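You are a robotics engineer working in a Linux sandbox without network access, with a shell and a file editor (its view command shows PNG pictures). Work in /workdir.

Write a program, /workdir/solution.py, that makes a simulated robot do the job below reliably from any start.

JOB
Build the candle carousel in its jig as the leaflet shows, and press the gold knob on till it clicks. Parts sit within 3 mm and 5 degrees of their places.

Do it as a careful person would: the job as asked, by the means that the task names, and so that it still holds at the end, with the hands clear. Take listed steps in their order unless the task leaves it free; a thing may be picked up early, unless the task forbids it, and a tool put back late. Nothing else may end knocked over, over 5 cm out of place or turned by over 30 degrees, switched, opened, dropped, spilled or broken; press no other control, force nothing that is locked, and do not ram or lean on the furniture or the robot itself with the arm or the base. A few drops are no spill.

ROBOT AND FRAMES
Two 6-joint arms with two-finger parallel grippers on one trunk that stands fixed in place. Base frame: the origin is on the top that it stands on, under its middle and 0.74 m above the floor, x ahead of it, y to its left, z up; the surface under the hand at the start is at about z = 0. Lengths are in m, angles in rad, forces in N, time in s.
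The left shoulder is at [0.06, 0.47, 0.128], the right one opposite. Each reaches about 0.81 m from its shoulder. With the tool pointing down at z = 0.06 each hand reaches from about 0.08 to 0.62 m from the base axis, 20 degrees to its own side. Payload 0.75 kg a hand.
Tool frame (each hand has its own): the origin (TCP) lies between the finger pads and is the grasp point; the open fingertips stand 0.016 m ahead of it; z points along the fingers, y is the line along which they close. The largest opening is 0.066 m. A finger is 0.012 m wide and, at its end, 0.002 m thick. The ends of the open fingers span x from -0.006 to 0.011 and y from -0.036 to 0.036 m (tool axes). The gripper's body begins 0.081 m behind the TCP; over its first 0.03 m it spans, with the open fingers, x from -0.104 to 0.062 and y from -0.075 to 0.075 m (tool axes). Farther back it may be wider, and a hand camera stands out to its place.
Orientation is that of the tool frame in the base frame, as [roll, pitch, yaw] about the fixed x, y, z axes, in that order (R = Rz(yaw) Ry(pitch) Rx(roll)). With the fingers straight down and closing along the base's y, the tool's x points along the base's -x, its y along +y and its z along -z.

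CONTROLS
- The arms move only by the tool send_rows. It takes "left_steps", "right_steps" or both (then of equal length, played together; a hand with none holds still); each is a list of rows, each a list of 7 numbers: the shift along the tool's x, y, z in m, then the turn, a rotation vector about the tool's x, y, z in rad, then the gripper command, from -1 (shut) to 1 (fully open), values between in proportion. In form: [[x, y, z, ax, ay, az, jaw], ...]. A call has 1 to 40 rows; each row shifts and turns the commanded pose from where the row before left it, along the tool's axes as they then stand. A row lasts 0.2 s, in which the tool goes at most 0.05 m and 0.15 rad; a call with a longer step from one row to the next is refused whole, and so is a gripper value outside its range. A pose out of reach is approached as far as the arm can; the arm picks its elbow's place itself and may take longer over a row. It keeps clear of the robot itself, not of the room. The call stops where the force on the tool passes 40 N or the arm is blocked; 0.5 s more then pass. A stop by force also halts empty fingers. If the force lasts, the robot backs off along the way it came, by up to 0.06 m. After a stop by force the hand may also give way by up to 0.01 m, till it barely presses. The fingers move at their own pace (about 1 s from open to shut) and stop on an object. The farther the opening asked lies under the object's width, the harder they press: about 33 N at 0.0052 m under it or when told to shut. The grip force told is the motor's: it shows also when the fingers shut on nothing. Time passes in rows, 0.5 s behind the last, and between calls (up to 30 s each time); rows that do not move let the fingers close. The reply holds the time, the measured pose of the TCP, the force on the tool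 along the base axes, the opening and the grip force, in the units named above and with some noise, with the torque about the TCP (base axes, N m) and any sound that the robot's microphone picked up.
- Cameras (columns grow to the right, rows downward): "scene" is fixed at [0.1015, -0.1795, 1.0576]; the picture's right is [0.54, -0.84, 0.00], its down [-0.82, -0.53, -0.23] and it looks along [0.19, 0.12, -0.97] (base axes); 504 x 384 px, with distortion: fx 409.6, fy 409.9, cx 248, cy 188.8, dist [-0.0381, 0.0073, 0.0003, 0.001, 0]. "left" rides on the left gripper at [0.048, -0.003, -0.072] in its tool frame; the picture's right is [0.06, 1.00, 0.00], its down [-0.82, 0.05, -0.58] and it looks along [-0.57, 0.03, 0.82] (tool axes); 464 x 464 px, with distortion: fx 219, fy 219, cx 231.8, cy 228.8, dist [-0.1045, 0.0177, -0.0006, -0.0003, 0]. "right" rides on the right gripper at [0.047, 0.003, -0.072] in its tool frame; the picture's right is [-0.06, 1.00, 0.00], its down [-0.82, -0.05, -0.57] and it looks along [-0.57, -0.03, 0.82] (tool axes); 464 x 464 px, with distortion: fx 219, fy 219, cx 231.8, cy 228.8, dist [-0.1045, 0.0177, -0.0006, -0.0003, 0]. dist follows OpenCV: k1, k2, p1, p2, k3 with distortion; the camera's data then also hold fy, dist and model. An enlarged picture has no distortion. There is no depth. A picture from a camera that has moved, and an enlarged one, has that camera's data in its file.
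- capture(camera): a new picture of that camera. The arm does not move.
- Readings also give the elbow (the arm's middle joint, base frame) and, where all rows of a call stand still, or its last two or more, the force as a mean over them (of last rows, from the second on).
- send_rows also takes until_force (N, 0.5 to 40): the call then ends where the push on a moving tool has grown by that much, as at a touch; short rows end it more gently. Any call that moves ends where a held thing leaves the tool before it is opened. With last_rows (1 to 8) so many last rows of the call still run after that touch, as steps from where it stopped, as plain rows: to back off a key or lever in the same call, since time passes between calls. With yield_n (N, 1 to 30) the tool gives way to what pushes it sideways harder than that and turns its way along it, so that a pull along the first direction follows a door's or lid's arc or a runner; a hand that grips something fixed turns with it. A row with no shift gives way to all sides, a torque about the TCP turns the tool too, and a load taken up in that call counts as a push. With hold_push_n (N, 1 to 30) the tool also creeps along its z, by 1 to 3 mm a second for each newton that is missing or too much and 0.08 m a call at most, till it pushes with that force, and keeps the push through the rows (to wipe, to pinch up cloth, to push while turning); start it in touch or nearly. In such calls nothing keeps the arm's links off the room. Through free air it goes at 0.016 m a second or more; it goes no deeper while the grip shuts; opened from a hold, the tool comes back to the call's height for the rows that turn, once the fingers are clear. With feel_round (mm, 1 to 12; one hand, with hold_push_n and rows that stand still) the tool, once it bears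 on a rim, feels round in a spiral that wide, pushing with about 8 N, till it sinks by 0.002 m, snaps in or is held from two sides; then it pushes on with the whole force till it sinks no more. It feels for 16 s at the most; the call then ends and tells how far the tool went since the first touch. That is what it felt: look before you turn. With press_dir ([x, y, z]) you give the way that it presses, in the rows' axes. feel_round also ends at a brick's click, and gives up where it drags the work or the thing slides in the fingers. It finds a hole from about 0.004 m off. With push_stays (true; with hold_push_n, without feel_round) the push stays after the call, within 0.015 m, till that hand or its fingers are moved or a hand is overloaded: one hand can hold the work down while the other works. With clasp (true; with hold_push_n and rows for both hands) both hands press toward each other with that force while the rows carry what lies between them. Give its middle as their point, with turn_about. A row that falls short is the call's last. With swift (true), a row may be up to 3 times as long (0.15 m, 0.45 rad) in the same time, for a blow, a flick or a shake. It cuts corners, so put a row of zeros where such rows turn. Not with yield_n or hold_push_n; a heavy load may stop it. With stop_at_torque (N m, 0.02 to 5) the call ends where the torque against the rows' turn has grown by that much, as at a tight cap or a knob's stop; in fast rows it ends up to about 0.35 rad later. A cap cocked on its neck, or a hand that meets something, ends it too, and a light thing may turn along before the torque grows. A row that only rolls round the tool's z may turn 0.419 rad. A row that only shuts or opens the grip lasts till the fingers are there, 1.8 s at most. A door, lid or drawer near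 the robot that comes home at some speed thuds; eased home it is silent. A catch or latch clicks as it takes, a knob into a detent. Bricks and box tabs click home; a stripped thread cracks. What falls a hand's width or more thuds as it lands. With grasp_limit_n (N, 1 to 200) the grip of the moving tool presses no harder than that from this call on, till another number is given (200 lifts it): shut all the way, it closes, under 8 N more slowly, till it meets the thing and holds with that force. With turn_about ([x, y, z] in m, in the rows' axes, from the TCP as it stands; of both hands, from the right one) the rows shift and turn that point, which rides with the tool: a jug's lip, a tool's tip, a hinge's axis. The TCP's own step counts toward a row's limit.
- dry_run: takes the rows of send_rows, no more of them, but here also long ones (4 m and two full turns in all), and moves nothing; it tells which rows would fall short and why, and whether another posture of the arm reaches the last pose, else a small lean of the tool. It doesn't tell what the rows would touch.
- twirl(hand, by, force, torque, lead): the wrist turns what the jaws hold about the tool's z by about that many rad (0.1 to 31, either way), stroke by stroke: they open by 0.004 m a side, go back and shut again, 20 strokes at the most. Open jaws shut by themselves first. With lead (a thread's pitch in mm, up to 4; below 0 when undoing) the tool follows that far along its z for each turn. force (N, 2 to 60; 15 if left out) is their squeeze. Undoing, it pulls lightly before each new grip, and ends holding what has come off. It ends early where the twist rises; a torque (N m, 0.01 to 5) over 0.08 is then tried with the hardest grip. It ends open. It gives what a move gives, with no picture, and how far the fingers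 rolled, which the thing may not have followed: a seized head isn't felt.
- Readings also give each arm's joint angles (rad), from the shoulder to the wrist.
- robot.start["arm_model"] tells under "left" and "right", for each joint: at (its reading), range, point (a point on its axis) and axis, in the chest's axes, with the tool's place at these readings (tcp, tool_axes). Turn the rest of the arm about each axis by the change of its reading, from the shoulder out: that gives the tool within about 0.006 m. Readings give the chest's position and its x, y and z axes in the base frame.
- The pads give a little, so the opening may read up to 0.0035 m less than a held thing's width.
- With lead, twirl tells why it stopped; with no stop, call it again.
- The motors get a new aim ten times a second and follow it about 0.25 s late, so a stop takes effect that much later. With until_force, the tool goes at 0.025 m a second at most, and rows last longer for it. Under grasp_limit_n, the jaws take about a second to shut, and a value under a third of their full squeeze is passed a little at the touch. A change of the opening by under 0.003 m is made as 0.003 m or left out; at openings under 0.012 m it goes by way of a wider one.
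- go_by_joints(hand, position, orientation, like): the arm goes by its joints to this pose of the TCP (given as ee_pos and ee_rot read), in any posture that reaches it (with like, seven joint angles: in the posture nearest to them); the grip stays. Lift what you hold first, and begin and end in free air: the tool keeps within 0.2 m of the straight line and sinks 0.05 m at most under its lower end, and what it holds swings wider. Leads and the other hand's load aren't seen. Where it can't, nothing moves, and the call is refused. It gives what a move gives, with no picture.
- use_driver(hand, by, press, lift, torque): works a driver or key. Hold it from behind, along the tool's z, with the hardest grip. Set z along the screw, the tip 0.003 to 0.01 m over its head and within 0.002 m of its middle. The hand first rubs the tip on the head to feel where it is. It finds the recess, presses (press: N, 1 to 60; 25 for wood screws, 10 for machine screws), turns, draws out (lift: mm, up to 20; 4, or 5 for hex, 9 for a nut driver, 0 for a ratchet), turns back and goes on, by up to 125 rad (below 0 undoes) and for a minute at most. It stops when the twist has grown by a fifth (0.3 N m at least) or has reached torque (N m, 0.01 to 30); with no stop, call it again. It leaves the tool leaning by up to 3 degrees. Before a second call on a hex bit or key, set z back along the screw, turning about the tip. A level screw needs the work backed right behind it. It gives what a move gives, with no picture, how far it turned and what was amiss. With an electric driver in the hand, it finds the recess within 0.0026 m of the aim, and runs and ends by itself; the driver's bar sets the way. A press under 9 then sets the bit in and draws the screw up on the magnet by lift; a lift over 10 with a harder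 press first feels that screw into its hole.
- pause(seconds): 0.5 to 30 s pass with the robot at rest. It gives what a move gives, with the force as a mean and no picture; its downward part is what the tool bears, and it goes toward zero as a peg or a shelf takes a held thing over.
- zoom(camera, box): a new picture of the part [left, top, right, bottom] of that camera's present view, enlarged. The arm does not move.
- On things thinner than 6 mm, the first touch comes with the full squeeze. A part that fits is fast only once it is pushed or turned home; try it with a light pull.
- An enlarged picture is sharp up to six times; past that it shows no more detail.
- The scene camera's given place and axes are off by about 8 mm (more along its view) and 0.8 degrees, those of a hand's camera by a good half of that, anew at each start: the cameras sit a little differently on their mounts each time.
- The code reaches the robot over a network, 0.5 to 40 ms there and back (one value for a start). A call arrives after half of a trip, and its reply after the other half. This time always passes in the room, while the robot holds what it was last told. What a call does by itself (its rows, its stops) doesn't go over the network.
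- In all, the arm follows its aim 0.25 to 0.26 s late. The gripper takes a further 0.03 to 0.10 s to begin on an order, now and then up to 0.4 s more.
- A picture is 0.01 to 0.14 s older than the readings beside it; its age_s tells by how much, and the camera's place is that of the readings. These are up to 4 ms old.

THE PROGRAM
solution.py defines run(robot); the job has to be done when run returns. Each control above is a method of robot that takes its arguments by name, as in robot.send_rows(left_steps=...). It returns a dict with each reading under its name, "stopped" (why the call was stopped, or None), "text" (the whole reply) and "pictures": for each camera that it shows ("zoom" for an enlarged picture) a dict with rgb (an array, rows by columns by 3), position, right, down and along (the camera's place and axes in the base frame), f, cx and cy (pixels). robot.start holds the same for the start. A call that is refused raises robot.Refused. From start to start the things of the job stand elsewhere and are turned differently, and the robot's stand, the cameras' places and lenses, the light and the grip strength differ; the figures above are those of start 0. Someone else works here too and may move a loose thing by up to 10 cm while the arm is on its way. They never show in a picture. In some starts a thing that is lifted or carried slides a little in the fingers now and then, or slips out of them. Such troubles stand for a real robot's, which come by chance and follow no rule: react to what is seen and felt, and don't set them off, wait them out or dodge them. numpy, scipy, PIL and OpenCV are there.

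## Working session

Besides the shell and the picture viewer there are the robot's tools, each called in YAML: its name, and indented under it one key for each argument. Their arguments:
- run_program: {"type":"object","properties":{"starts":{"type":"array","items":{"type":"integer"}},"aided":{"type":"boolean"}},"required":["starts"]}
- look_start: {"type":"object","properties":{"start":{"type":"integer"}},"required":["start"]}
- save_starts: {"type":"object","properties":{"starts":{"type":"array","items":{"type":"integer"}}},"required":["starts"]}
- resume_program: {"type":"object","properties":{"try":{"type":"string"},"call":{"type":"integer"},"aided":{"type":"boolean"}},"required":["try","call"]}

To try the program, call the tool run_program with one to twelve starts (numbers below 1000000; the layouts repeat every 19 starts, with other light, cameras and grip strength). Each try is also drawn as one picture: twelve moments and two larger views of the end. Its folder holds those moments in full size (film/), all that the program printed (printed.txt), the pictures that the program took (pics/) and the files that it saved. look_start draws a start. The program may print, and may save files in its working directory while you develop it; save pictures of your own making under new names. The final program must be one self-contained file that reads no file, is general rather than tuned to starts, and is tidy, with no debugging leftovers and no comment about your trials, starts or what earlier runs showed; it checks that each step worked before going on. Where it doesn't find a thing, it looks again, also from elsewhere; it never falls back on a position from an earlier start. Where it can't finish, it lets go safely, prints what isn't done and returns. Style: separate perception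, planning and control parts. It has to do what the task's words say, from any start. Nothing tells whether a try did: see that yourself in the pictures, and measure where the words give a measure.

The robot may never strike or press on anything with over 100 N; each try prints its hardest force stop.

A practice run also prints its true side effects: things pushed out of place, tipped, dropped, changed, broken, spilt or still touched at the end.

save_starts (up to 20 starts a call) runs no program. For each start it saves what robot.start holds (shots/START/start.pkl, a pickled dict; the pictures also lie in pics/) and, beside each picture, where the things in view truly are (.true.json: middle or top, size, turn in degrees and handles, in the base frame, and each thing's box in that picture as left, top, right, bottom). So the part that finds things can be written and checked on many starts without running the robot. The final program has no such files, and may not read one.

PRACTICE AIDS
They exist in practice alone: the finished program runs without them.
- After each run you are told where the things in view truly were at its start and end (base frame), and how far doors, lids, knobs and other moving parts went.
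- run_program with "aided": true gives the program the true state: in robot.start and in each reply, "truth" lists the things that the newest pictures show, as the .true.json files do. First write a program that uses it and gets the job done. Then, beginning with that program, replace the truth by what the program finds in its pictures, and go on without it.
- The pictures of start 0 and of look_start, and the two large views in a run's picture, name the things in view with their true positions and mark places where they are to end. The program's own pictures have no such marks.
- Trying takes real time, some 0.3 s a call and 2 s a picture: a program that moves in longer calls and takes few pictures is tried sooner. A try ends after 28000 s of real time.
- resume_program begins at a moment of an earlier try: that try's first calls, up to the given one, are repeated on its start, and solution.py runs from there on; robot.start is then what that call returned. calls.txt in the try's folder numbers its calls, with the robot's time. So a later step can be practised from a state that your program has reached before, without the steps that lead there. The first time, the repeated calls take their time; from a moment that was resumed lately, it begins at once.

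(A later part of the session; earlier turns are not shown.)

```bash
cd /workdir; cat src/f_plan.py src/f_seats.py
```

```text
# ======================================================================================
# Planning: clearances, paths and viewpoints
# ======================================================================================

LEVERS = np.array([0.55, 0.55, 0.45, 0.2, 0.25, 0.12])    # metres that the hand goes for a radian
TRAVEL_GAP = 0.02                                         # kept from known things on the way
FAR = 0.06                                                # larger gaps aren't told apart
DICE = np.random.default_rng(0)


def depth_outside(planes, points):
    """For points (..., 3), about how far they are from the nearest of the blocks."""
    flat = np.pad(points.reshape(-1, 3), ((0, 0), (0, 1)), constant_values=1).astype(np.float32)
    heights = planes.transpose(1, 0, 2).reshape(-1, 4).astype(np.float32) @ flat.T
    return heights.reshape(6, len(planes), -1).max(0).min(0).reshape(points.shape[:-1])


def gaps(bulk, poses, fixed):
    """For each pose of a bulk made of blocks: its gap to the fixed bulk, and to the table."""
    points = bulk.balls[:, :3] @ np.swapaxes(poses[:, :3, :3], 1, 2) + poses[:, None, :3, 3]
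    low, high = points.min((0, 1)) - FAR, points.max((0, 1)) + FAR
    gap = np.full(len(poses), FAR)
    balls = fixed.balls[((fixed.balls[:, :3] > low) & (fixed.balls[:, :3] < high)).all(1)]
    if len(balls):
        local = (balls[:, :3] - poses[:, None, :3, 3]) @ poses[:, :3, :3]
        gap = np.minimum(gap, (depth_outside(bulk.planes, local) - balls[:, 3]).min(1))
    nearest = np.where(fixed.planes[..., :3] > 0, low, high)
    planes = fixed.planes[((fixed.planes[..., :3] * nearest).sum(-1) + fixed.planes[..., 3] < 0).all(1)]
    if len(planes):
        gap = np.minimum(gap, depth_outside(planes, points).min(1))
    return np.c_[gap, points[..., 2].min(1)]


def clear_stretch(start, end, clear):
    """Postures in small steps from the start toward the end, as far as they are clear; and
    whether that is all the way."""
    steps = np.linspace(start, end, int(norm((end - start) * LEVERS) / 0.007) + 2)[1:]
    for first in range(0, len(steps), 16):
        good = clear(steps[first:first + 16])
        if not good.all():
            return steps[:first + good.argmin()], False
    return steps, True


def join(ends, targets, clear):
    """Grows a tree from each end, in turn toward a target and toward the other tree, till they
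    meet. Gives the postures from the first end to the second, or None."""
    ways = [[[end]] for end in ends]

    def grow(tree, target):
        way = tree[norm((np.array([way[-1] for way in tree]) - target) * LEVERS).argmin()]
        steps, whole = clear_stretch(way[-1], target, clear)
        for step in [*steps[1:-1:3], *steps[-1:]] if whole else steps[1:-1:3]:
            way = way + [step]
            tree.append(way)
        return way, whole

    for count, target in enumerate(targets):
        own = grow(ways[count % 2], target)[0]
        other, met = grow(ways[1 - count % 2], own[-1])
        if met:
            return (own + other[-2::-1])[::-1 if count % 2 else 1]
    return None


def corners_of(way, clear):
    """Cuts a way short wherever that is clear."""
    corners, here = [way[0]], 0
    while here < len(way) - 1:
        ahead = np.unique(np.linspace(here + 1, len(way) - 1, 14).astype(int))[::-1]
        here = next((k for k in ahead[:-1] if clear_stretch(way[here], way[k], clear)[1]), here + 1)
        corners.append(way[here])
    return corners


class Room:
    """Tells how clear one arm, with its hand and what that holds, is of everything else. Paths
    keep above the floor, a height that no loose thing reaches."""

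    def __init__(self, arm, hand, things, floor):
        self.arm, self.hand, self.things, self.floor = arm, hand, things, floor
        self.with_turret = Bulk.of([(things, frame()), (TURRET, arm.root)])

    def gaps(self, joints):
        out = []
        for start in range(0, len(joints), 24):
            fore, tool = self.arm.links(joints[start:start + 24])
            out.append(np.minimum(gaps(self.hand, tool, self.with_turret), gaps(FOREARM_BULK, fore, self.things)))
        return np.vstack(out + [np.zeros((0, 2))])

    def route(self, start, goal):
        """Corners of a clear path in joint space, or None. The margins grow from what the two
        ends have to the full travelling margins; more slowly, if there is no other way."""
        ends = np.array([start, goal])
        end_gaps = self.gaps(ends) - 2 * MM
        for share, count in ((1, 150), (0.6, 250), (0.3, 500)):
            least = np.minimum(end_gaps, np.maximum(share * end_gaps, 3 * MM))

            def clear(joints):
                away = norm((joints[:, None] - ends) * LEVERS)[..., None]
                needed = np.minimum((least + away * share * (0.1, 0.35)).min(1), (TRAVEL_GAP, self.floor))
                return (self.gaps(joints) >= needed).all(1)

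            way = join(ends, [goal, *self.detours(start, goal, count)], clear)
            if way is not None:
                return np.array(corners_of(way, clear))
        return None

    def detours(self, start, goal, count):
        """Random postures above, behind and beside the direct way and its two ends."""
        share = np.clip(DICE.uniform(-0.5, 1.5, (count, 1)), 0, 1)
        tools = self.arm.tool(start + share * (goal - start))
        inward = unit((self.arm.root[:3, 3] - tools[:, :3, 3]) * (1, 1, 0))
        shift = DICE.uniform(0, 0.25, share.shape) * UP + DICE.uniform(-0.03, 0.2, share.shape) * inward
        size = DICE.uniform(0.2, 1, share.shape)
        tools[:, :3, 3] += shift * size
        joints = self.arm.joints(tools) + DICE.normal(0, 1, (count, 6)) * size * (0.2, 0.05, 0.05, 0.1, 0.15, 0.2)
        return np.clip(joints, LOWEST, HIGHEST)


def viewpoints(arm, target, distances, slopes, count=1500):
    """Random reachable postures whose camera sees the target, clear of the fingers, from
    within the given ranges of distance and of the angle at which it looks down."""
    bearing, slope = DICE.uniform(-np.pi, np.pi, count), DICE.uniform(*slopes, count) * DEG
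    sight = np.c_[np.cos(slope) * np.cos(bearing), np.cos(slope) * np.sin(bearing), -np.sin(slope)]
    eyes = target - sight * DICE.uniform(*distances, (count, 1))
    tools = tool_at(eyes, bearing + DICE.uniform(-20, 20, count) * DEG, DICE.uniform(62, 85, count) * DEG - slope)
    tools[:, :3, 3] -= tools[:, :3, :3] @ arm.mount[:3, 3]
    joints = arm.joints(tools)
    return joints[slack(joints) > 0.05]


# ======================================================================================
# Planning: grips and seats
# ======================================================================================

HEADINGS = np.arange(0, 360, 7.5) * DEG
APPROACH = 45 * MM       # the hand comes and goes by this much along its fingers
HOVER = 22 * MM          # a part waits this high over its seat's mouth
ENTRY_SLACK = 9 * MM     # room beside each finger on the way in
EXIT_SLACK = 4 * MM      # and on the way out
LEAST_GAP = 4 * MM

Move = collections.namedtuple("Move", "hand part tool seat")


class Seat:
    """Where a part belongs: on its carrier, or midway between two. On its way down it passes
    gates, each given as its height over the seat and the play there (mm); the first is the mouth."""

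    def __init__(self, carriers, place, gates):
        self.carriers, self.place, self.gates = carriers, np.array(place) * MM, np.array(gates) * MM
        self.mouth = self.gates[0, 0]

    @property
    def pose(self):
        points = [apply(carrier.pose, self.place) for carrier in self.carriers]
        if len(points) == 1:
            return frame(self.carriers[0].pose[:3, :3], points[0])
        span = points[1] - points[0]
        return standing(*np.mean(points, 0), np.arctan2(span[1], span[0]))

    def pose_for(self, kind, pose, height=0.0):
        """The nearest to a part's pose that is upright at this height over the seat."""
        seat = self.pose
        if kind is BAR:
            rot = seat[:3, :3] @ about(2, np.pi * (seat[:3, 0] @ pose[:3, 0] < 0))
        else:
            rot = swing(pose[:3, 2], seat[:3, 2]) @ pose[:3, :3]
        return frame(rot, apply(seat, height * UP))

    def offset(self, part):
        """How far the part's foot is beside where it belongs, and how high above it."""
        wanted = self.pose_for(part.kind, part.pose)
        local = apply(inverse(wanted) @ part.pose, part.kind.feet) - part.kind.feet
        return norm(local[:, :2]).max(), local[:, 2].max()

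    def holds(self, part):
        beside, above = self.offset(part)
        return beside < 2.5 * MM and abs(above) < 2 * MM and lean_of(inverse(self.pose) @ part.pose) < 3.5 * DEG


class Spot(Seat):
    """A free place on the table, where a part can be set down for a new grip."""

    def __init__(self, pose):
        super().__init__([Body([], pose)], (0, 0, 0), [(4, 4)])


def leaflet_steps(bench):
    """Each step as a kind of part and its seats, made once the steps before it are done."""
    base = bench.base
    yield TURNTABLE, [Seat([base], (0, 0, WASHER_TOP), [(PIN_TOP - WASHER_TOP, 1.0)])]
    turntable, = bench.seated(TURNTABLE)
    yield SNOWMAN, [Seat([turntable], (*at, DISC_TOP), [(RING_RIM - DISC_TOP, 0.5)]) for at in RING_PLACES]
    yield CANDLE, [Seat([base], (*at, CUP_FLOOR), [(CUP_RIM - CUP_FLOOR, 0.4)]) for at in CUP_PLACES]
    yield PILLAR, [Seat([base], (*at, BASE_TOP - PILLAR_FOOT), [(PILLAR_FOOT, 0.5)]) for at in PILLAR_PLACES]
    above_pillars = WASHER_TOP - (BASE_TOP - PILLAR_FOOT + PILLAR_HEAD)
    yield BAR, [Seat(bench.seated(PILLAR), (0, 0, PILLAR_HEAD),
                     [(above_pillars + SPINDLE_TOP, 1.5), (above_pillars + SHAFT_TOP, 0.7), (PILLAR_TOP - PILLAR_HEAD, 0.8)])]
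    yield FAN, [Seat([turntable], (0, 0, SHAFT_TOP), [(SPINDLE_TOP - SHAFT_TOP, 0.8)])]
    yield KNOB, [Seat([turntable], (0, 0, SHAFT_TOP + HUB_TOP), [(SPINDLE_TOP - SHAFT_TOP - HUB_TOP, 0.8)])]


def backed(tools, distance):
    return tools @ frame(pos=(0, 0, -distance))


def raised(tools, height):
    return frame(pos=(0, 0, height)) @ tools


@functools.cache
def grips_on(kind):
    """Tool poses in the frame of a part that they grip, each with how much it is liked."""
    shifts = (0, -25 * MM, 25 * MM) if kind is BAR else (0,)
    return [(tool_at((shift, 0, height), 0.0, tilt) @ frame(pos=-PAD), -0.3 * rank - 0.6 * level - 20 * abs(shift))
            for rank, tilt in enumerate(kind.tilts) for level, height in enumerate(kind.heights) for shift in shifts]


def turns_of(kind):
    """The turns about its axis under which a part is gripped and seated alike."""
    return frames(about(2, np.array([0, np.pi]) if kind is BAR else HEADINGS), 0)


def lift_of(kind):
    """How high a part is lifted straight up: clear of a rack, a seat or low neighbours."""
    return 30 * MM if kind in (PILLAR, TURNTABLE) else 45 * MM


class Planner:
    """Chooses which hand takes which part to which seat, and with what grip."""

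    def __init__(self, bench, least_gap=LEAST_GAP, least_slack=0.03):
        self.bench, self.least_gap, self.least_slack = bench, least_gap, least_slack
        self.whim = 0.0    # how much chance has a say; raised when a plan has failed

    def room(self, hand, kind, beside, without=()):
        bulk = hand_bulk(round(min(kind.width + 2 * beside, FULL_OPENING) / MM))
        return self.bench.room(hand, bulk, without, other_arm=False)

    def easiest(self, room, stages):
        """The merit and the first stage of the alternative that does best at its worst stage
        (tool poses by stage and alternative). Room to spare and an easy posture count."""
        joints = room.arm.joints(np.array(stages))
        spare = slack(joints).min(0)
        gap = np.where(spare > self.least_slack, FAR, -1.0)
        for stage in joints:
            able = gap > self.least_gap
            beside, below = room.gaps(stage[able]).T
            gap[able] = np.minimum(gap[able], np.where(below > MM, beside, 0))
        merit = (np.minimum(gap, 0.016) / 0.008 + np.minimum(spare, 0.25) / 0.2 + np.minimum(joints[0, :, 2] - 1, 0) / 0.4
                 - np.abs(joints[0, :, 3:]) @ (0.4, 0, 0.1) + DICE.normal(0, self.whim, len(gap)))
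        merit[gap <= self.least_gap] = -np.inf
        return merit.max(), stages[0][merit.argmax()]

    def picking(self, room, part, grip):
        tools = part.pose @ turns_of(part.kind) @ grip
        return self.easiest(room, [tools, backed(tools, APPROACH), raised(tools, 70 * MM), raised(tools, 35 * MM),
                                   backed(tools, APPROACH / 2), raised(backed(tools, APPROACH), 25 * MM)])

    def placing(self, room, kind, seat, grip):
        tools = seat.pose @ turns_of(kind) @ grip
        return self.easiest(room, [tools, raised(tools, seat.mouth / 2), raised(tools, seat.mouth + HOVER),
                                   backed(tools, APPROACH / 2), backed(tools, APPROACH)])

    def ways_to_pick(self, parts, keys):
        """For each key (hand, number of the grip) that works: its merit, part and tool pose."""
        kind, ways = parts[0].kind, {}
        for hand, part in itertools.product(self.bench.hands, parts):
            room = self.room(hand, kind, ENTRY_SLACK, [part])
            for number, (grip, liking) in enumerate(grips_on(kind)):
                if (hand, number) in keys:
                    merit, tool = self.picking(room, part, grip)
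                    if merit + liking > ways.get((hand, number), [-np.inf])[0]:
                        ways[hand, number] = merit + liking, part, tool
        return ways

    def ways_to_place(self, kind, seats, keys):
        """For each key that works: its merit and seat."""
        ways = {}
        for hand in self.bench.hands:
            room = self.room(hand, kind, EXIT_SLACK)
            for seat, (number, (grip, _)) in itertools.product(seats, enumerate(grips_on(kind))):
                if (hand, number) in keys:
                    merit = self.placing(room, kind, seat, grip)[0]
                    if merit > ways.get((hand, number), [-np.inf])[0]:
                        ways[hand, number] = merit, seat
        return ways

    def keys(self, kind):
        return list(itertools.product(self.bench.hands, range(len(grips_on(kind)))))

    def move(self, parts, seats):
        """The next move: straight to a seat, or else to a spot from where a seat can be reached."""
        kind = parts[0].kind
        picks, placings = self.ways_to_pick(parts, self.keys(kind)), self.ways_to_place(kind, seats, self.keys(kind))
        move = self.best(picks, placings) or self.relay(kind, picks, placings, self)
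        if not move:
            raise Trouble(f"no hand can take a {kind.name} to its place")
        return move

    @staticmethod
    def best(picks, placings):
        both = [key for key in picks if key in placings]
        if not both:
            return None
        key = max(both, key=lambda key: picks[key][0] + placings[key][0])
        return Move(key[0], *picks[key][1:], placings[key][1])

    def relay(self, kind, picks, placings, later):
        """A move to the spot that best suits both the first grip and the second, which the
        later planner judges; or None."""
        found = []
        for spot in later.bench.free_spots(kind)[:100] if picks and placings else ():
            onward = later.ways_to_pick([Part(kind, spot.pose)], placings)
            down = self.ways_to_place(kind, [spot], picks) if onward else None
            if down:
                found.append((min(max(way[0] for way in ways.values()) for ways in (onward, down)), down))
            if len(found) >= 6:
                break
        return self.best(picks, max(found, key=lambda pair: pair[0])[1]) if found else None

    def move_aside(self, kind):
        """If the carousel, as it grows, would hem this kind's part in: a move to a better spot."""
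        future = copy.copy(self.bench)
        future.things = list(self.bench.things)
        for earlier, seats in leaflet_steps(future):
            if earlier is kind:
                break
            future.things += [Part(earlier, seat.pose, seat) for seat in seats]
        later, parts, keys = Planner(future, 15 * MM), self.bench.loose(kind), self.keys(kind)
        if not parts or later.ways_to_pick(parts, keys):
            return None
        return self.relay(kind, self.ways_to_pick(parts, keys), Planner(future).ways_to_place(kind, seats, keys), later)
```

```bash
cd /workdir; cat src/g_hand.py src/h_bench.py src/i_scout.py
```

```text
# ======================================================================================
# Control
# ======================================================================================

FULL_OPENING = 66 * MM
COMPLIANCE = np.array([3, 2.85, 3.2, 6, 7, 7]) * 1e-3    # of the joints, in rad for a N m


class Trouble(Exception):
    """A step didn't go as meant."""


def pose_in(reply, side):
    return frame(Rotation.from_euler("xyz", reply[side + "_ee_rot"]).as_matrix(), reply[side + "_ee_pos"])


def lens_in(picture):
    axes = np.c_[picture["right"], picture["down"], picture["along"]]
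    return frame(Rotation.from_matrix(axes).as_matrix(), picture["position"])


class Link:
    """The robot, with its latest readings."""

    def __init__(self, robot):
        self.robot, self.reply = robot, robot.start

    def call(self, name, **arguments):
        try:
            reply = getattr(self.robot, name)(**arguments)
        except self.robot.Refused as refusal:
            raise Trouble(f"{name} was refused: {refusal}") from refusal
        if "left_ee_pos" in reply:
            self.reply = reply
        return reply

    def picture(self, camera, box=None):
        reply = self.call("capture", camera=camera) if box is None else self.call("zoom", camera=camera, box=box)
        return next(iter(reply["pictures"].values()))


class Hand:
    """Moves one arm by its joint angles. A joint hangs off its command by its load and trails
    it by its friction; both are allowed for, and what is left over is learnt on the way."""

    def __init__(self, link, side):
        self.link, self.side = link, side
        self.as_read = Arm(side)
        self.arm = Arm(side, inverse(pose_in(link.reply, side)) @ lens_in(link.reply["pictures"][side]))
        self.aim, self.aim_known = pose_in(link.reply, side), False
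        self.asked_opening = FULL_OPENING
        self.learnt = np.zeros((2, 6))
        self.held, self.in_hand = None, None
        self.heard = ""

    @property
    def joints(self):
        return self.as_read.joints(pose_in(self.link.reply, self.side))

    @property
    def command(self):
        return self.as_read.joints(self.aim)

    @property
    def tool(self):
        return self.arm.tool(self.joints)

    @property
    def opening(self):
        return self.link.reply[self.side + "_grip_width"]

    @property
    def empty(self):
        return self.opening < 1.5 * MM

    def play(self, joints, way):
        """By how much the joints' readings lie above their commands when they go that way (+1, -1, 0)."""
        torque = weight_torques(joints)
        friction = np.array([3.3, 3.5, 8.5, 3.5, 4, 3]) + np.abs(torque) * (0, 1.7, 0, 0, 0, 0)
        usual = torque * COMPLIANCE - way * friction * 1e-3
        return usual + self.learnt[0] + way * self.learnt[1]

    def send(self, commands, **options):
        """Plays commanded joint angles, one set a row. The robot takes rows to 0.1 mm and
        1 mrad, so each row makes up for what the one before lost."""
        rows = []
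        for pose in self.as_read.tool(np.array(commands)):
            step = inverse(self.aim) @ pose
            shift, spin = step[:3, 3].round(4), turn_vector(step[:3, :3]).round(3)
            self.aim = self.aim @ frame(turn(spin), shift)
            rows.append(np.r_[shift, spin, 2 * self.asked_opening / FULL_OPENING - 1].tolist())
        for start in range(0, len(rows), 40):
            reply = self.link.call("send_rows", **{self.side + "_steps": rows[start:start + 40]}, **options)
            self.heard += reply["text"]
            if reply["stopped"]:
                self.aim, self.aim_known = self.as_read.tool(self.joints - self.play(self.joints, 0)), False
                raise Trouble(f"the {self.side} arm was stopped: {reply['stopped']}")

    def follow(self, path, learn=False):
        """Goes through joint angles, one set a row."""
        path = np.vstack([self.joints, path])
        ways = np.clip(np.diff(path, axis=0) / 0.0003, -1, 1)
        self.send(path[1:] - self.play(path[1:], ways))
        if learn:
            sure = (np.abs(ways[-1]) == 1) & (ways[-1] * (path[-1] - path[max(-4, -len(path))]) > 0.006)
            self.learnt += 0.15 * sure * np.clip(self.joints - path[-1], -0.008, 0.008) * (np.ones(6), ways[-1])

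    def travel(self, corners):
        """Goes along a path in joint space, slowing down at each corner."""
        path = []
        for start, end in zip(corners, corners[1:]):
            tools = self.arm.tool(np.linspace(start, end, 21))
            twists = twist_between(tools[:-1], tools[1:])
            count = int(20 * max(norm(twists[:, :3]).max() / 0.028, norm(twists[:, 3:]).max() / 0.095)) + 3
            pace = np.minimum(np.minimum(np.arange(count) + 0.7, np.arange(count)[::-1] + 0.4), 1.8)
            path += list(start + np.outer(pace.cumsum() / pace.sum(), end - start))
        self.follow(path, learn=True)

    def line(self, goal, step=0.01, learn=False):
        path = self.arm.straight(self.tool, goal, step)
        if slack(path).min() < -0.12:
            raise Trouble(f"the {self.side} arm doesn't reach")
        self.follow(path, learn)

    def relax(self):
        """Takes the load off the joints, so that friction alone holds them where they are."""
        self.send([self.joints - self.play(self.joints, 0)])

    def jump(self, joints):
        """Goes by the robot's own joint motion, which also makes the commanded pose known."""
        pose = self.as_read.tool(joints - self.play(joints, 0))
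        place, angles = pose[:3, 3].round(4), Rotation.from_matrix(pose[:3, :3]).as_euler("xyz").round(3)
        self.link.call("go_by_joints", hand=self.side, position=place.tolist(), orientation=angles.tolist(),
                       like=list(self.link.reply[self.side + "_joint angles"]))
        self.aim, self.aim_known = frame(Rotation.from_euler("xyz", angles).as_matrix(), place), True

    def grip(self, opening):
        self.asked_opening = np.clip(opening, 0, FULL_OPENING)
        self.send([self.command])

    def view(self, lens, around=None, radius=None):
        """A picture; if a place is given, an enlarged one that shows the radius around it."""
        box = None
        if around is not None:
            wide = View(self.link.robot.start["pictures"][self.side], lens)
            middle, depth = wide.project(around)
            half = np.clip(radius / max(depth, 0.02) * wide.focal[0], wide.size[0] / 12 + 1, wide.size[0] / 2 - 1)
            middle = np.clip(middle, half, wide.size - half)
            box = [int(value) for value in np.r_[middle - half, middle + half]]
        return View(self.link.picture(self.side, box), lens, [self.fingers()])

    def lens(self):
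        return Body([], self.arm.lens(self.joints))

    def fingers(self):
        return Body(fingers(round(self.opening / MM * 4) / 4), self.tool)

    def bodies(self):
        """What the arm hides from other cameras."""
        fore, tool = self.arm.links(self.joints)
        return [self.fingers(), Body(PALM, tool), Body([FOREARM_BLOCK], fore)]

    def bulk(self, opening=None):
        """The hand with what it holds, in the tool frame."""
        pieces = [(hand_bulk(round((opening or self.opening) / MM)), np.eye(4))]
        return Bulk.of(pieces + ([(self.held.kind.load, self.in_hand)] if self.held else []))


class Approach:
    """Brings a tool to goals along one direction. After the same run-up every joint trails its
    command alike, so what one run missed by is made up for in the next."""

    def __init__(self, hand, goal, run_up):
        self.hand, self.along, end = hand, unit(run_up), hand.arm.joints(goal)
        back = hand.arm.joints(shifted(goal, run_up)) - end
        self.way = np.where(back > 0, -1, 1)
        self.back = -self.way * np.maximum(np.abs(back), 0.005)
        self.trail, self.runs, self.push = hand.play(end, self.way), 0, 0

    def run(self, goal):
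        """Goes to the start of the run-up, and from there to the goal; tells whether it got there."""
        hand, end = self.hand, self.hand.arm.joints(goal)
        if slack(end) < -0.15:
            raise Trouble(f"the {hand.side} arm doesn't reach")
        lead = hand.arm.straight(hand.tool, hand.arm.tool(end + self.back), 8 * MM)
        lead -= self.trail + hand.play(end, -self.way) - hand.play(end, self.way)
        hand.send([*lead, lead[-1], *(end + np.outer(np.linspace(1, 0, 6), self.back) - self.trail)])
        self.push = 0
        if self.runs and (hand.tool[:3, 3] - goal[:3, 3]) @ self.along > 3.5 * MM:
            return False
        self.runs += 1
        self.trail += (hand.joints - hand.command - self.trail) * max(1 / self.runs, 0.5)
        return True

    def go_on(self, goal, step=2.5 * MM, push=0):
        """Goes farther the same way, and then pushes on with about that many newtons."""
        hand = self.hand
        commands = hand.arm.straight(hand.tool, goal, step) - self.trail
        strain = COMPLIANCE * (-self.along @ hand.arm.slopes(hand.joints, apply(hand.tool, PAD)))
        pushes = np.linspace(self.push, push, int(abs(push - self.push) / 2) + 2)[1:] if push or self.push else []
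        hand.send([*(commands + self.push * strain), *(commands[-1] + np.outer(pushes, strain))])
        self.push = push

    def miss(self, goal, points):
        """How far, across the approach, points of the tool frame are from where the goal has them."""
        return norm(np.cross(apply(self.hand.tool, points) - apply(goal, points), self.along)).max()

    def settle(self, goal, points, tolerance, tries=5):
        """Repeats the run till the points are near enough; stops if the way is barred or the grip changes."""
        opening = self.hand.opening
        for _ in range(tries):
            if not self.run(goal) or abs(self.hand.opening - opening) > MM or self.miss(goal, points) < tolerance:
                break
# ======================================================================================
# The bench: what stands where, and how the hands get about and look at it
# ======================================================================================

LENS_DOUBT = doubt(1.2, 0.3)
MIDDLE = np.array([0.33, 0.0, 0.0])


class Bench:
    def __init__(self, robot):
        self.link = Link(robot)
        self.hands = [Hand(self.link, side) for side in SHOULDERS]
        self.calibration = Calibration({hand.side: hand.arm for hand in self.hands})
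        self.base, self.things, self.surveyed = None, [], False

    def other(self, hand):
        return self.hands[hand is self.hands[0]]

    def all(self, kind):
        return [thing for thing in self.things if thing.kind is kind]

    def seated(self, kind):
        return [part for part in self.all(kind) if part.seat]

    def loose(self, kind):
        return [part for part in self.all(kind) if not part.seat]

    def reseat(self):
        """Lets the snowmen follow the turntable, which spins freely."""
        for part in self.seated(SNOWMAN):
            part.pose = part.seat.pose_for(SNOWMAN, part.pose)

    def room(self, hand, bulk=None, without=(), other_arm=True):
        """The room for one hand, among all things but those left out."""
        other = self.other(hand)
        pieces = [(POLE, frame()), (TURRET, other.arm.root)]
        pieces += [(thing.kind.bulk, thing.pose) for thing in self.things if thing not in (*without, hand.held)]
        if other_arm:
            fore, tool = other.arm.links(other.joints)
            pieces += [(other.bulk(), tool), (FOREARM_BULK, fore)]
        tall = not self.surveyed or any(part is not hand.held for part in self.loose(TURNTABLE))
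        return Room(hand.arm, bulk or hand.bulk(), Bulk.of(pieces), 0.205 if tall else 0.085)

    def route(self, hand, joints):
        """A clear path for a hand as things stand; or None."""
        if not hand.aim_known:
            hand.jump(hand.joints)
        room = self.room(hand)
        alone = self.room(hand, other_arm=False).gaps(joints[None])[0, 0]
        return room.route(hand.joints, joints) if room.gaps(joints[None])[0, 0] >= min(alone, 0.03) else None

    def go(self, hand, joints):
        """Takes a hand to a posture by a clear path; the other hand makes way if it has to."""
        if norm((joints - hand.joints) * LEVERS) < 0.01:
            return
        corners, other = self.route(hand, joints), self.other(hand)
        if corners is None and norm((other.joints - other.arm.parked()) * LEVERS) > 0.03:
            self.park(other)
            corners = self.route(hand, joints)
        if corners is None:
            raise Trouble(f"no clear way for the {hand.side} arm")
        hand.travel(corners)

    def park(self, hand):
        if norm((hand.joints - hand.arm.parked()) * LEVERS) > 0.03:
            corners = self.route(hand, hand.arm.parked())
            if corners is None:
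                raise Trouble(f"no clear way back for the {hand.side} arm")
            hand.travel(corners)

    def view(self, hand, lens, around=None, radius=None):
        view = hand.view(lens, around, radius)
        view.riders += self.other(hand).bodies()
        return view

    def viewpoints(self, hand, target, distances, slopes, merit, gap=0.025):
        """Clear postures for a look at the target, those with the most merit first."""
        joints = viewpoints(hand.arm, target, distances, slopes)
        room = self.room(hand, other_arm=self.other(hand).held is not None)
        joints = joints[(room.gaps(joints) > (gap, room.floor - 0.02)).all(1)]
        return joints[np.argsort(-merit(joints))] if len(joints) else joints

    def visibility(self, hand, joints, points, scene):
        """For each posture, the share of the points that the camera shows, clear of the scene
        and of its own open fingers."""
        tools, mount = hand.arm.tool(joints), hand.arm.mount
        eyes, seen = (tools @ mount)[:, :3, 3], []
        for point in points:
            rays = unit(np.einsum("nji,nj->ni", tools[:, :3, :3], point - eyes))
            blocked = [np.isfinite(solid.cast(mount[:3, 3], rays)[0]) for solid in fingers(FULL_OPENING / MM)]
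            seen.append((rays @ mount[:3, 2] > np.cos(43 * DEG)) & ~np.any(blocked, 0)
                        & (cast(scene, point, unit(eyes - point))[0] > norm(eyes - point)))
        return np.mean(seen, 0)

    def free_spots(self, kind):
        """Bare places on the table with room for a part, those between the two arms first."""
        places = np.c_[DICE.uniform(0.14, 0.52, 600), DICE.uniform(-0.4, 0.4, 600), np.zeros(600)]
        poses = frames(about(2, DICE.uniform(0, np.pi, 600)), places)
        outline = kind.load if kind is BAR else Bulk(disc(kind.radius / MM, 0, kind.height / MM))
        fixed = self.room(self.hands[0], other_arm=False).with_turret
        poses = poses[gaps(outline, poses, fixed)[:, 0] > 0.025]
        poses = np.array([pose for pose in poses if self.bare(apply(pose, outline.balls[:, :3]))]).reshape(-1, 4, 4)
        return [Spot(pose) for pose in poses[np.argsort(norm(poses[:, :3, 3] - (0.25, 0, 0)))]]

    def bare(self, points):
        return True

    def wake(self):
        """Lifts the hands from wherever they stand and parks them."""
        for hand in self.hands:
            inward = unit((SHOULDERS[hand.side] - hand.tool[:3, 3]) * (1, 1, 0))
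            hand.send(hand.arm.straight(hand.tool, shifted(hand.tool, 0.07 * (UP + inward)), 0.02))
            hand.jump(hand.arm.parked())

    def meet_base(self, hand):
        """Looks for the base with a hand whose errors aren't known yet."""
        aims = [MIDDLE + (0, y, 0) for y in (0, -0.25, 0.25)] + [MIDDLE - (0.15, 0, 0)] * 2
        if self.base:
            aims.insert(0, self.base.point(0))
        for aim in aims:
            for _ in range(3):
                self.go(hand, self.fresh_viewpoint(hand, aim, (0.33, 0.45), (45, 75)))
                view = self.view(hand, hand.lens())
                aim = green_patch(view)
                if aim is None:
                    break
                base, lens = fit_base(view, aim)
                if base.support > 0.55:
                    if self.base is None:
                        self.base = Part(BASE, base.pose)
                        self.things.append(self.base)
                        self.calibration.place = np.r_[base.pose[:2, 3], yaw_of(base.pose)]
                    if abs(wrap(yaw_of(base.pose) - yaw_of(self.base.pose))) > np.pi / 2:
                        base.pose = base.pose @ standing(0, 0, 0, np.pi)
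                    return self.learn(hand, lens, base)
        raise Trouble("the base wasn't found")

    def fresh_viewpoint(self, hand, target, distances, slopes):
        """A viewpoint near the target, in a posture unlike those that the base was seen from."""
        known = np.array([sight[0] for sight in self.calibration.base_sights[hand.side]] + [hand.joints])

        def merit(joints):
            novelty = norm((joints[:, None] - known) * (1, 1, 1, 0.8, 1, 0.5)).min(1)
            return np.minimum(novelty, 0.9) - 3 * norm(hand.arm.tool(joints)[:, :3, 3] - target)

        for more in (0, 0.15, 0.3):
            for joints in self.viewpoints(hand, target, (distances[0], distances[1] + more),
                                          (slopes[0] - 60 * more, slopes[1]), merit):
                return joints
        raise Trouble(f"the {hand.side} hand finds no viewpoint")

    def learn(self, hand, lens, base):
        self.calibration.saw_base(hand.side, hand.joints, lens, base.pose)
        self.calibration.solve()
        self.base.pose = self.calibration.base

    def study_fingers(self, hand, wide):
        """Finds how the camera sits on the hand from where it shows the fingertips."""
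        grip, lens = hand.fingers(), hand.lens()
        wide.lens = lens
        doubts = {lens: doubt(6, 0.6)}
        fit([wide], [grip], doubts, (24, 18, 12, 8, 5), [grip])
        close = hand.view(lens, apply(grip.pose, (0, 0, 0.008)), hand.opening / 2 + 0.02)
        close.riders = []
        fit([wide, close], [grip], doubts, (6, 4, 3, 2), [grip])
        if grip.support > 0.55:
            self.calibration.saw_fingers(hand.side, lens, grip.pose)

    def calibrate(self):
        """Has each hand look at the base, and at its own fingers, in several postures."""
        for hand in self.hands:
            self.meet_base(hand)
            for opening in (0.066, 0.02, 0.04, 0.02, 0.066, 0.04, 0.066, 0.066, 0.066, 0.066):
                hand.asked_opening = opening
                self.go(hand, self.fresh_viewpoint(hand, self.base.point(0), (0.28, 0.42), (35, 88)))
                lens = hand.lens()
                views = [self.view(hand, lens)]
                fit(views, self.things, {lens: doubt(8, 2)}, (16, 10, 6, 4), [self.base])
                views.append(self.view(hand, lens, self.base.point(0.02), 0.125))
                fit(views, self.things, {lens: doubt(8, 2)}, (5, 3, 2, 2), [self.base])
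                if self.base.support > 0.55:
                    self.learn(hand, lens, self.base)
                if len(self.calibration.finger_sights[hand.side]) < 3:
                    views[0].riders = []
                    self.study_fingers(hand, views[0])
                if len(self.calibration.base_sights[hand.side]) >= 7:
                    break
            self.park(hand)
        self.calibration.solve()
        self.calibration.settled = self.calibration.place.copy()
        self.base.pose = self.calibration.base
class Scout:
    def __init__(self, bench):
        self.bench = bench
```

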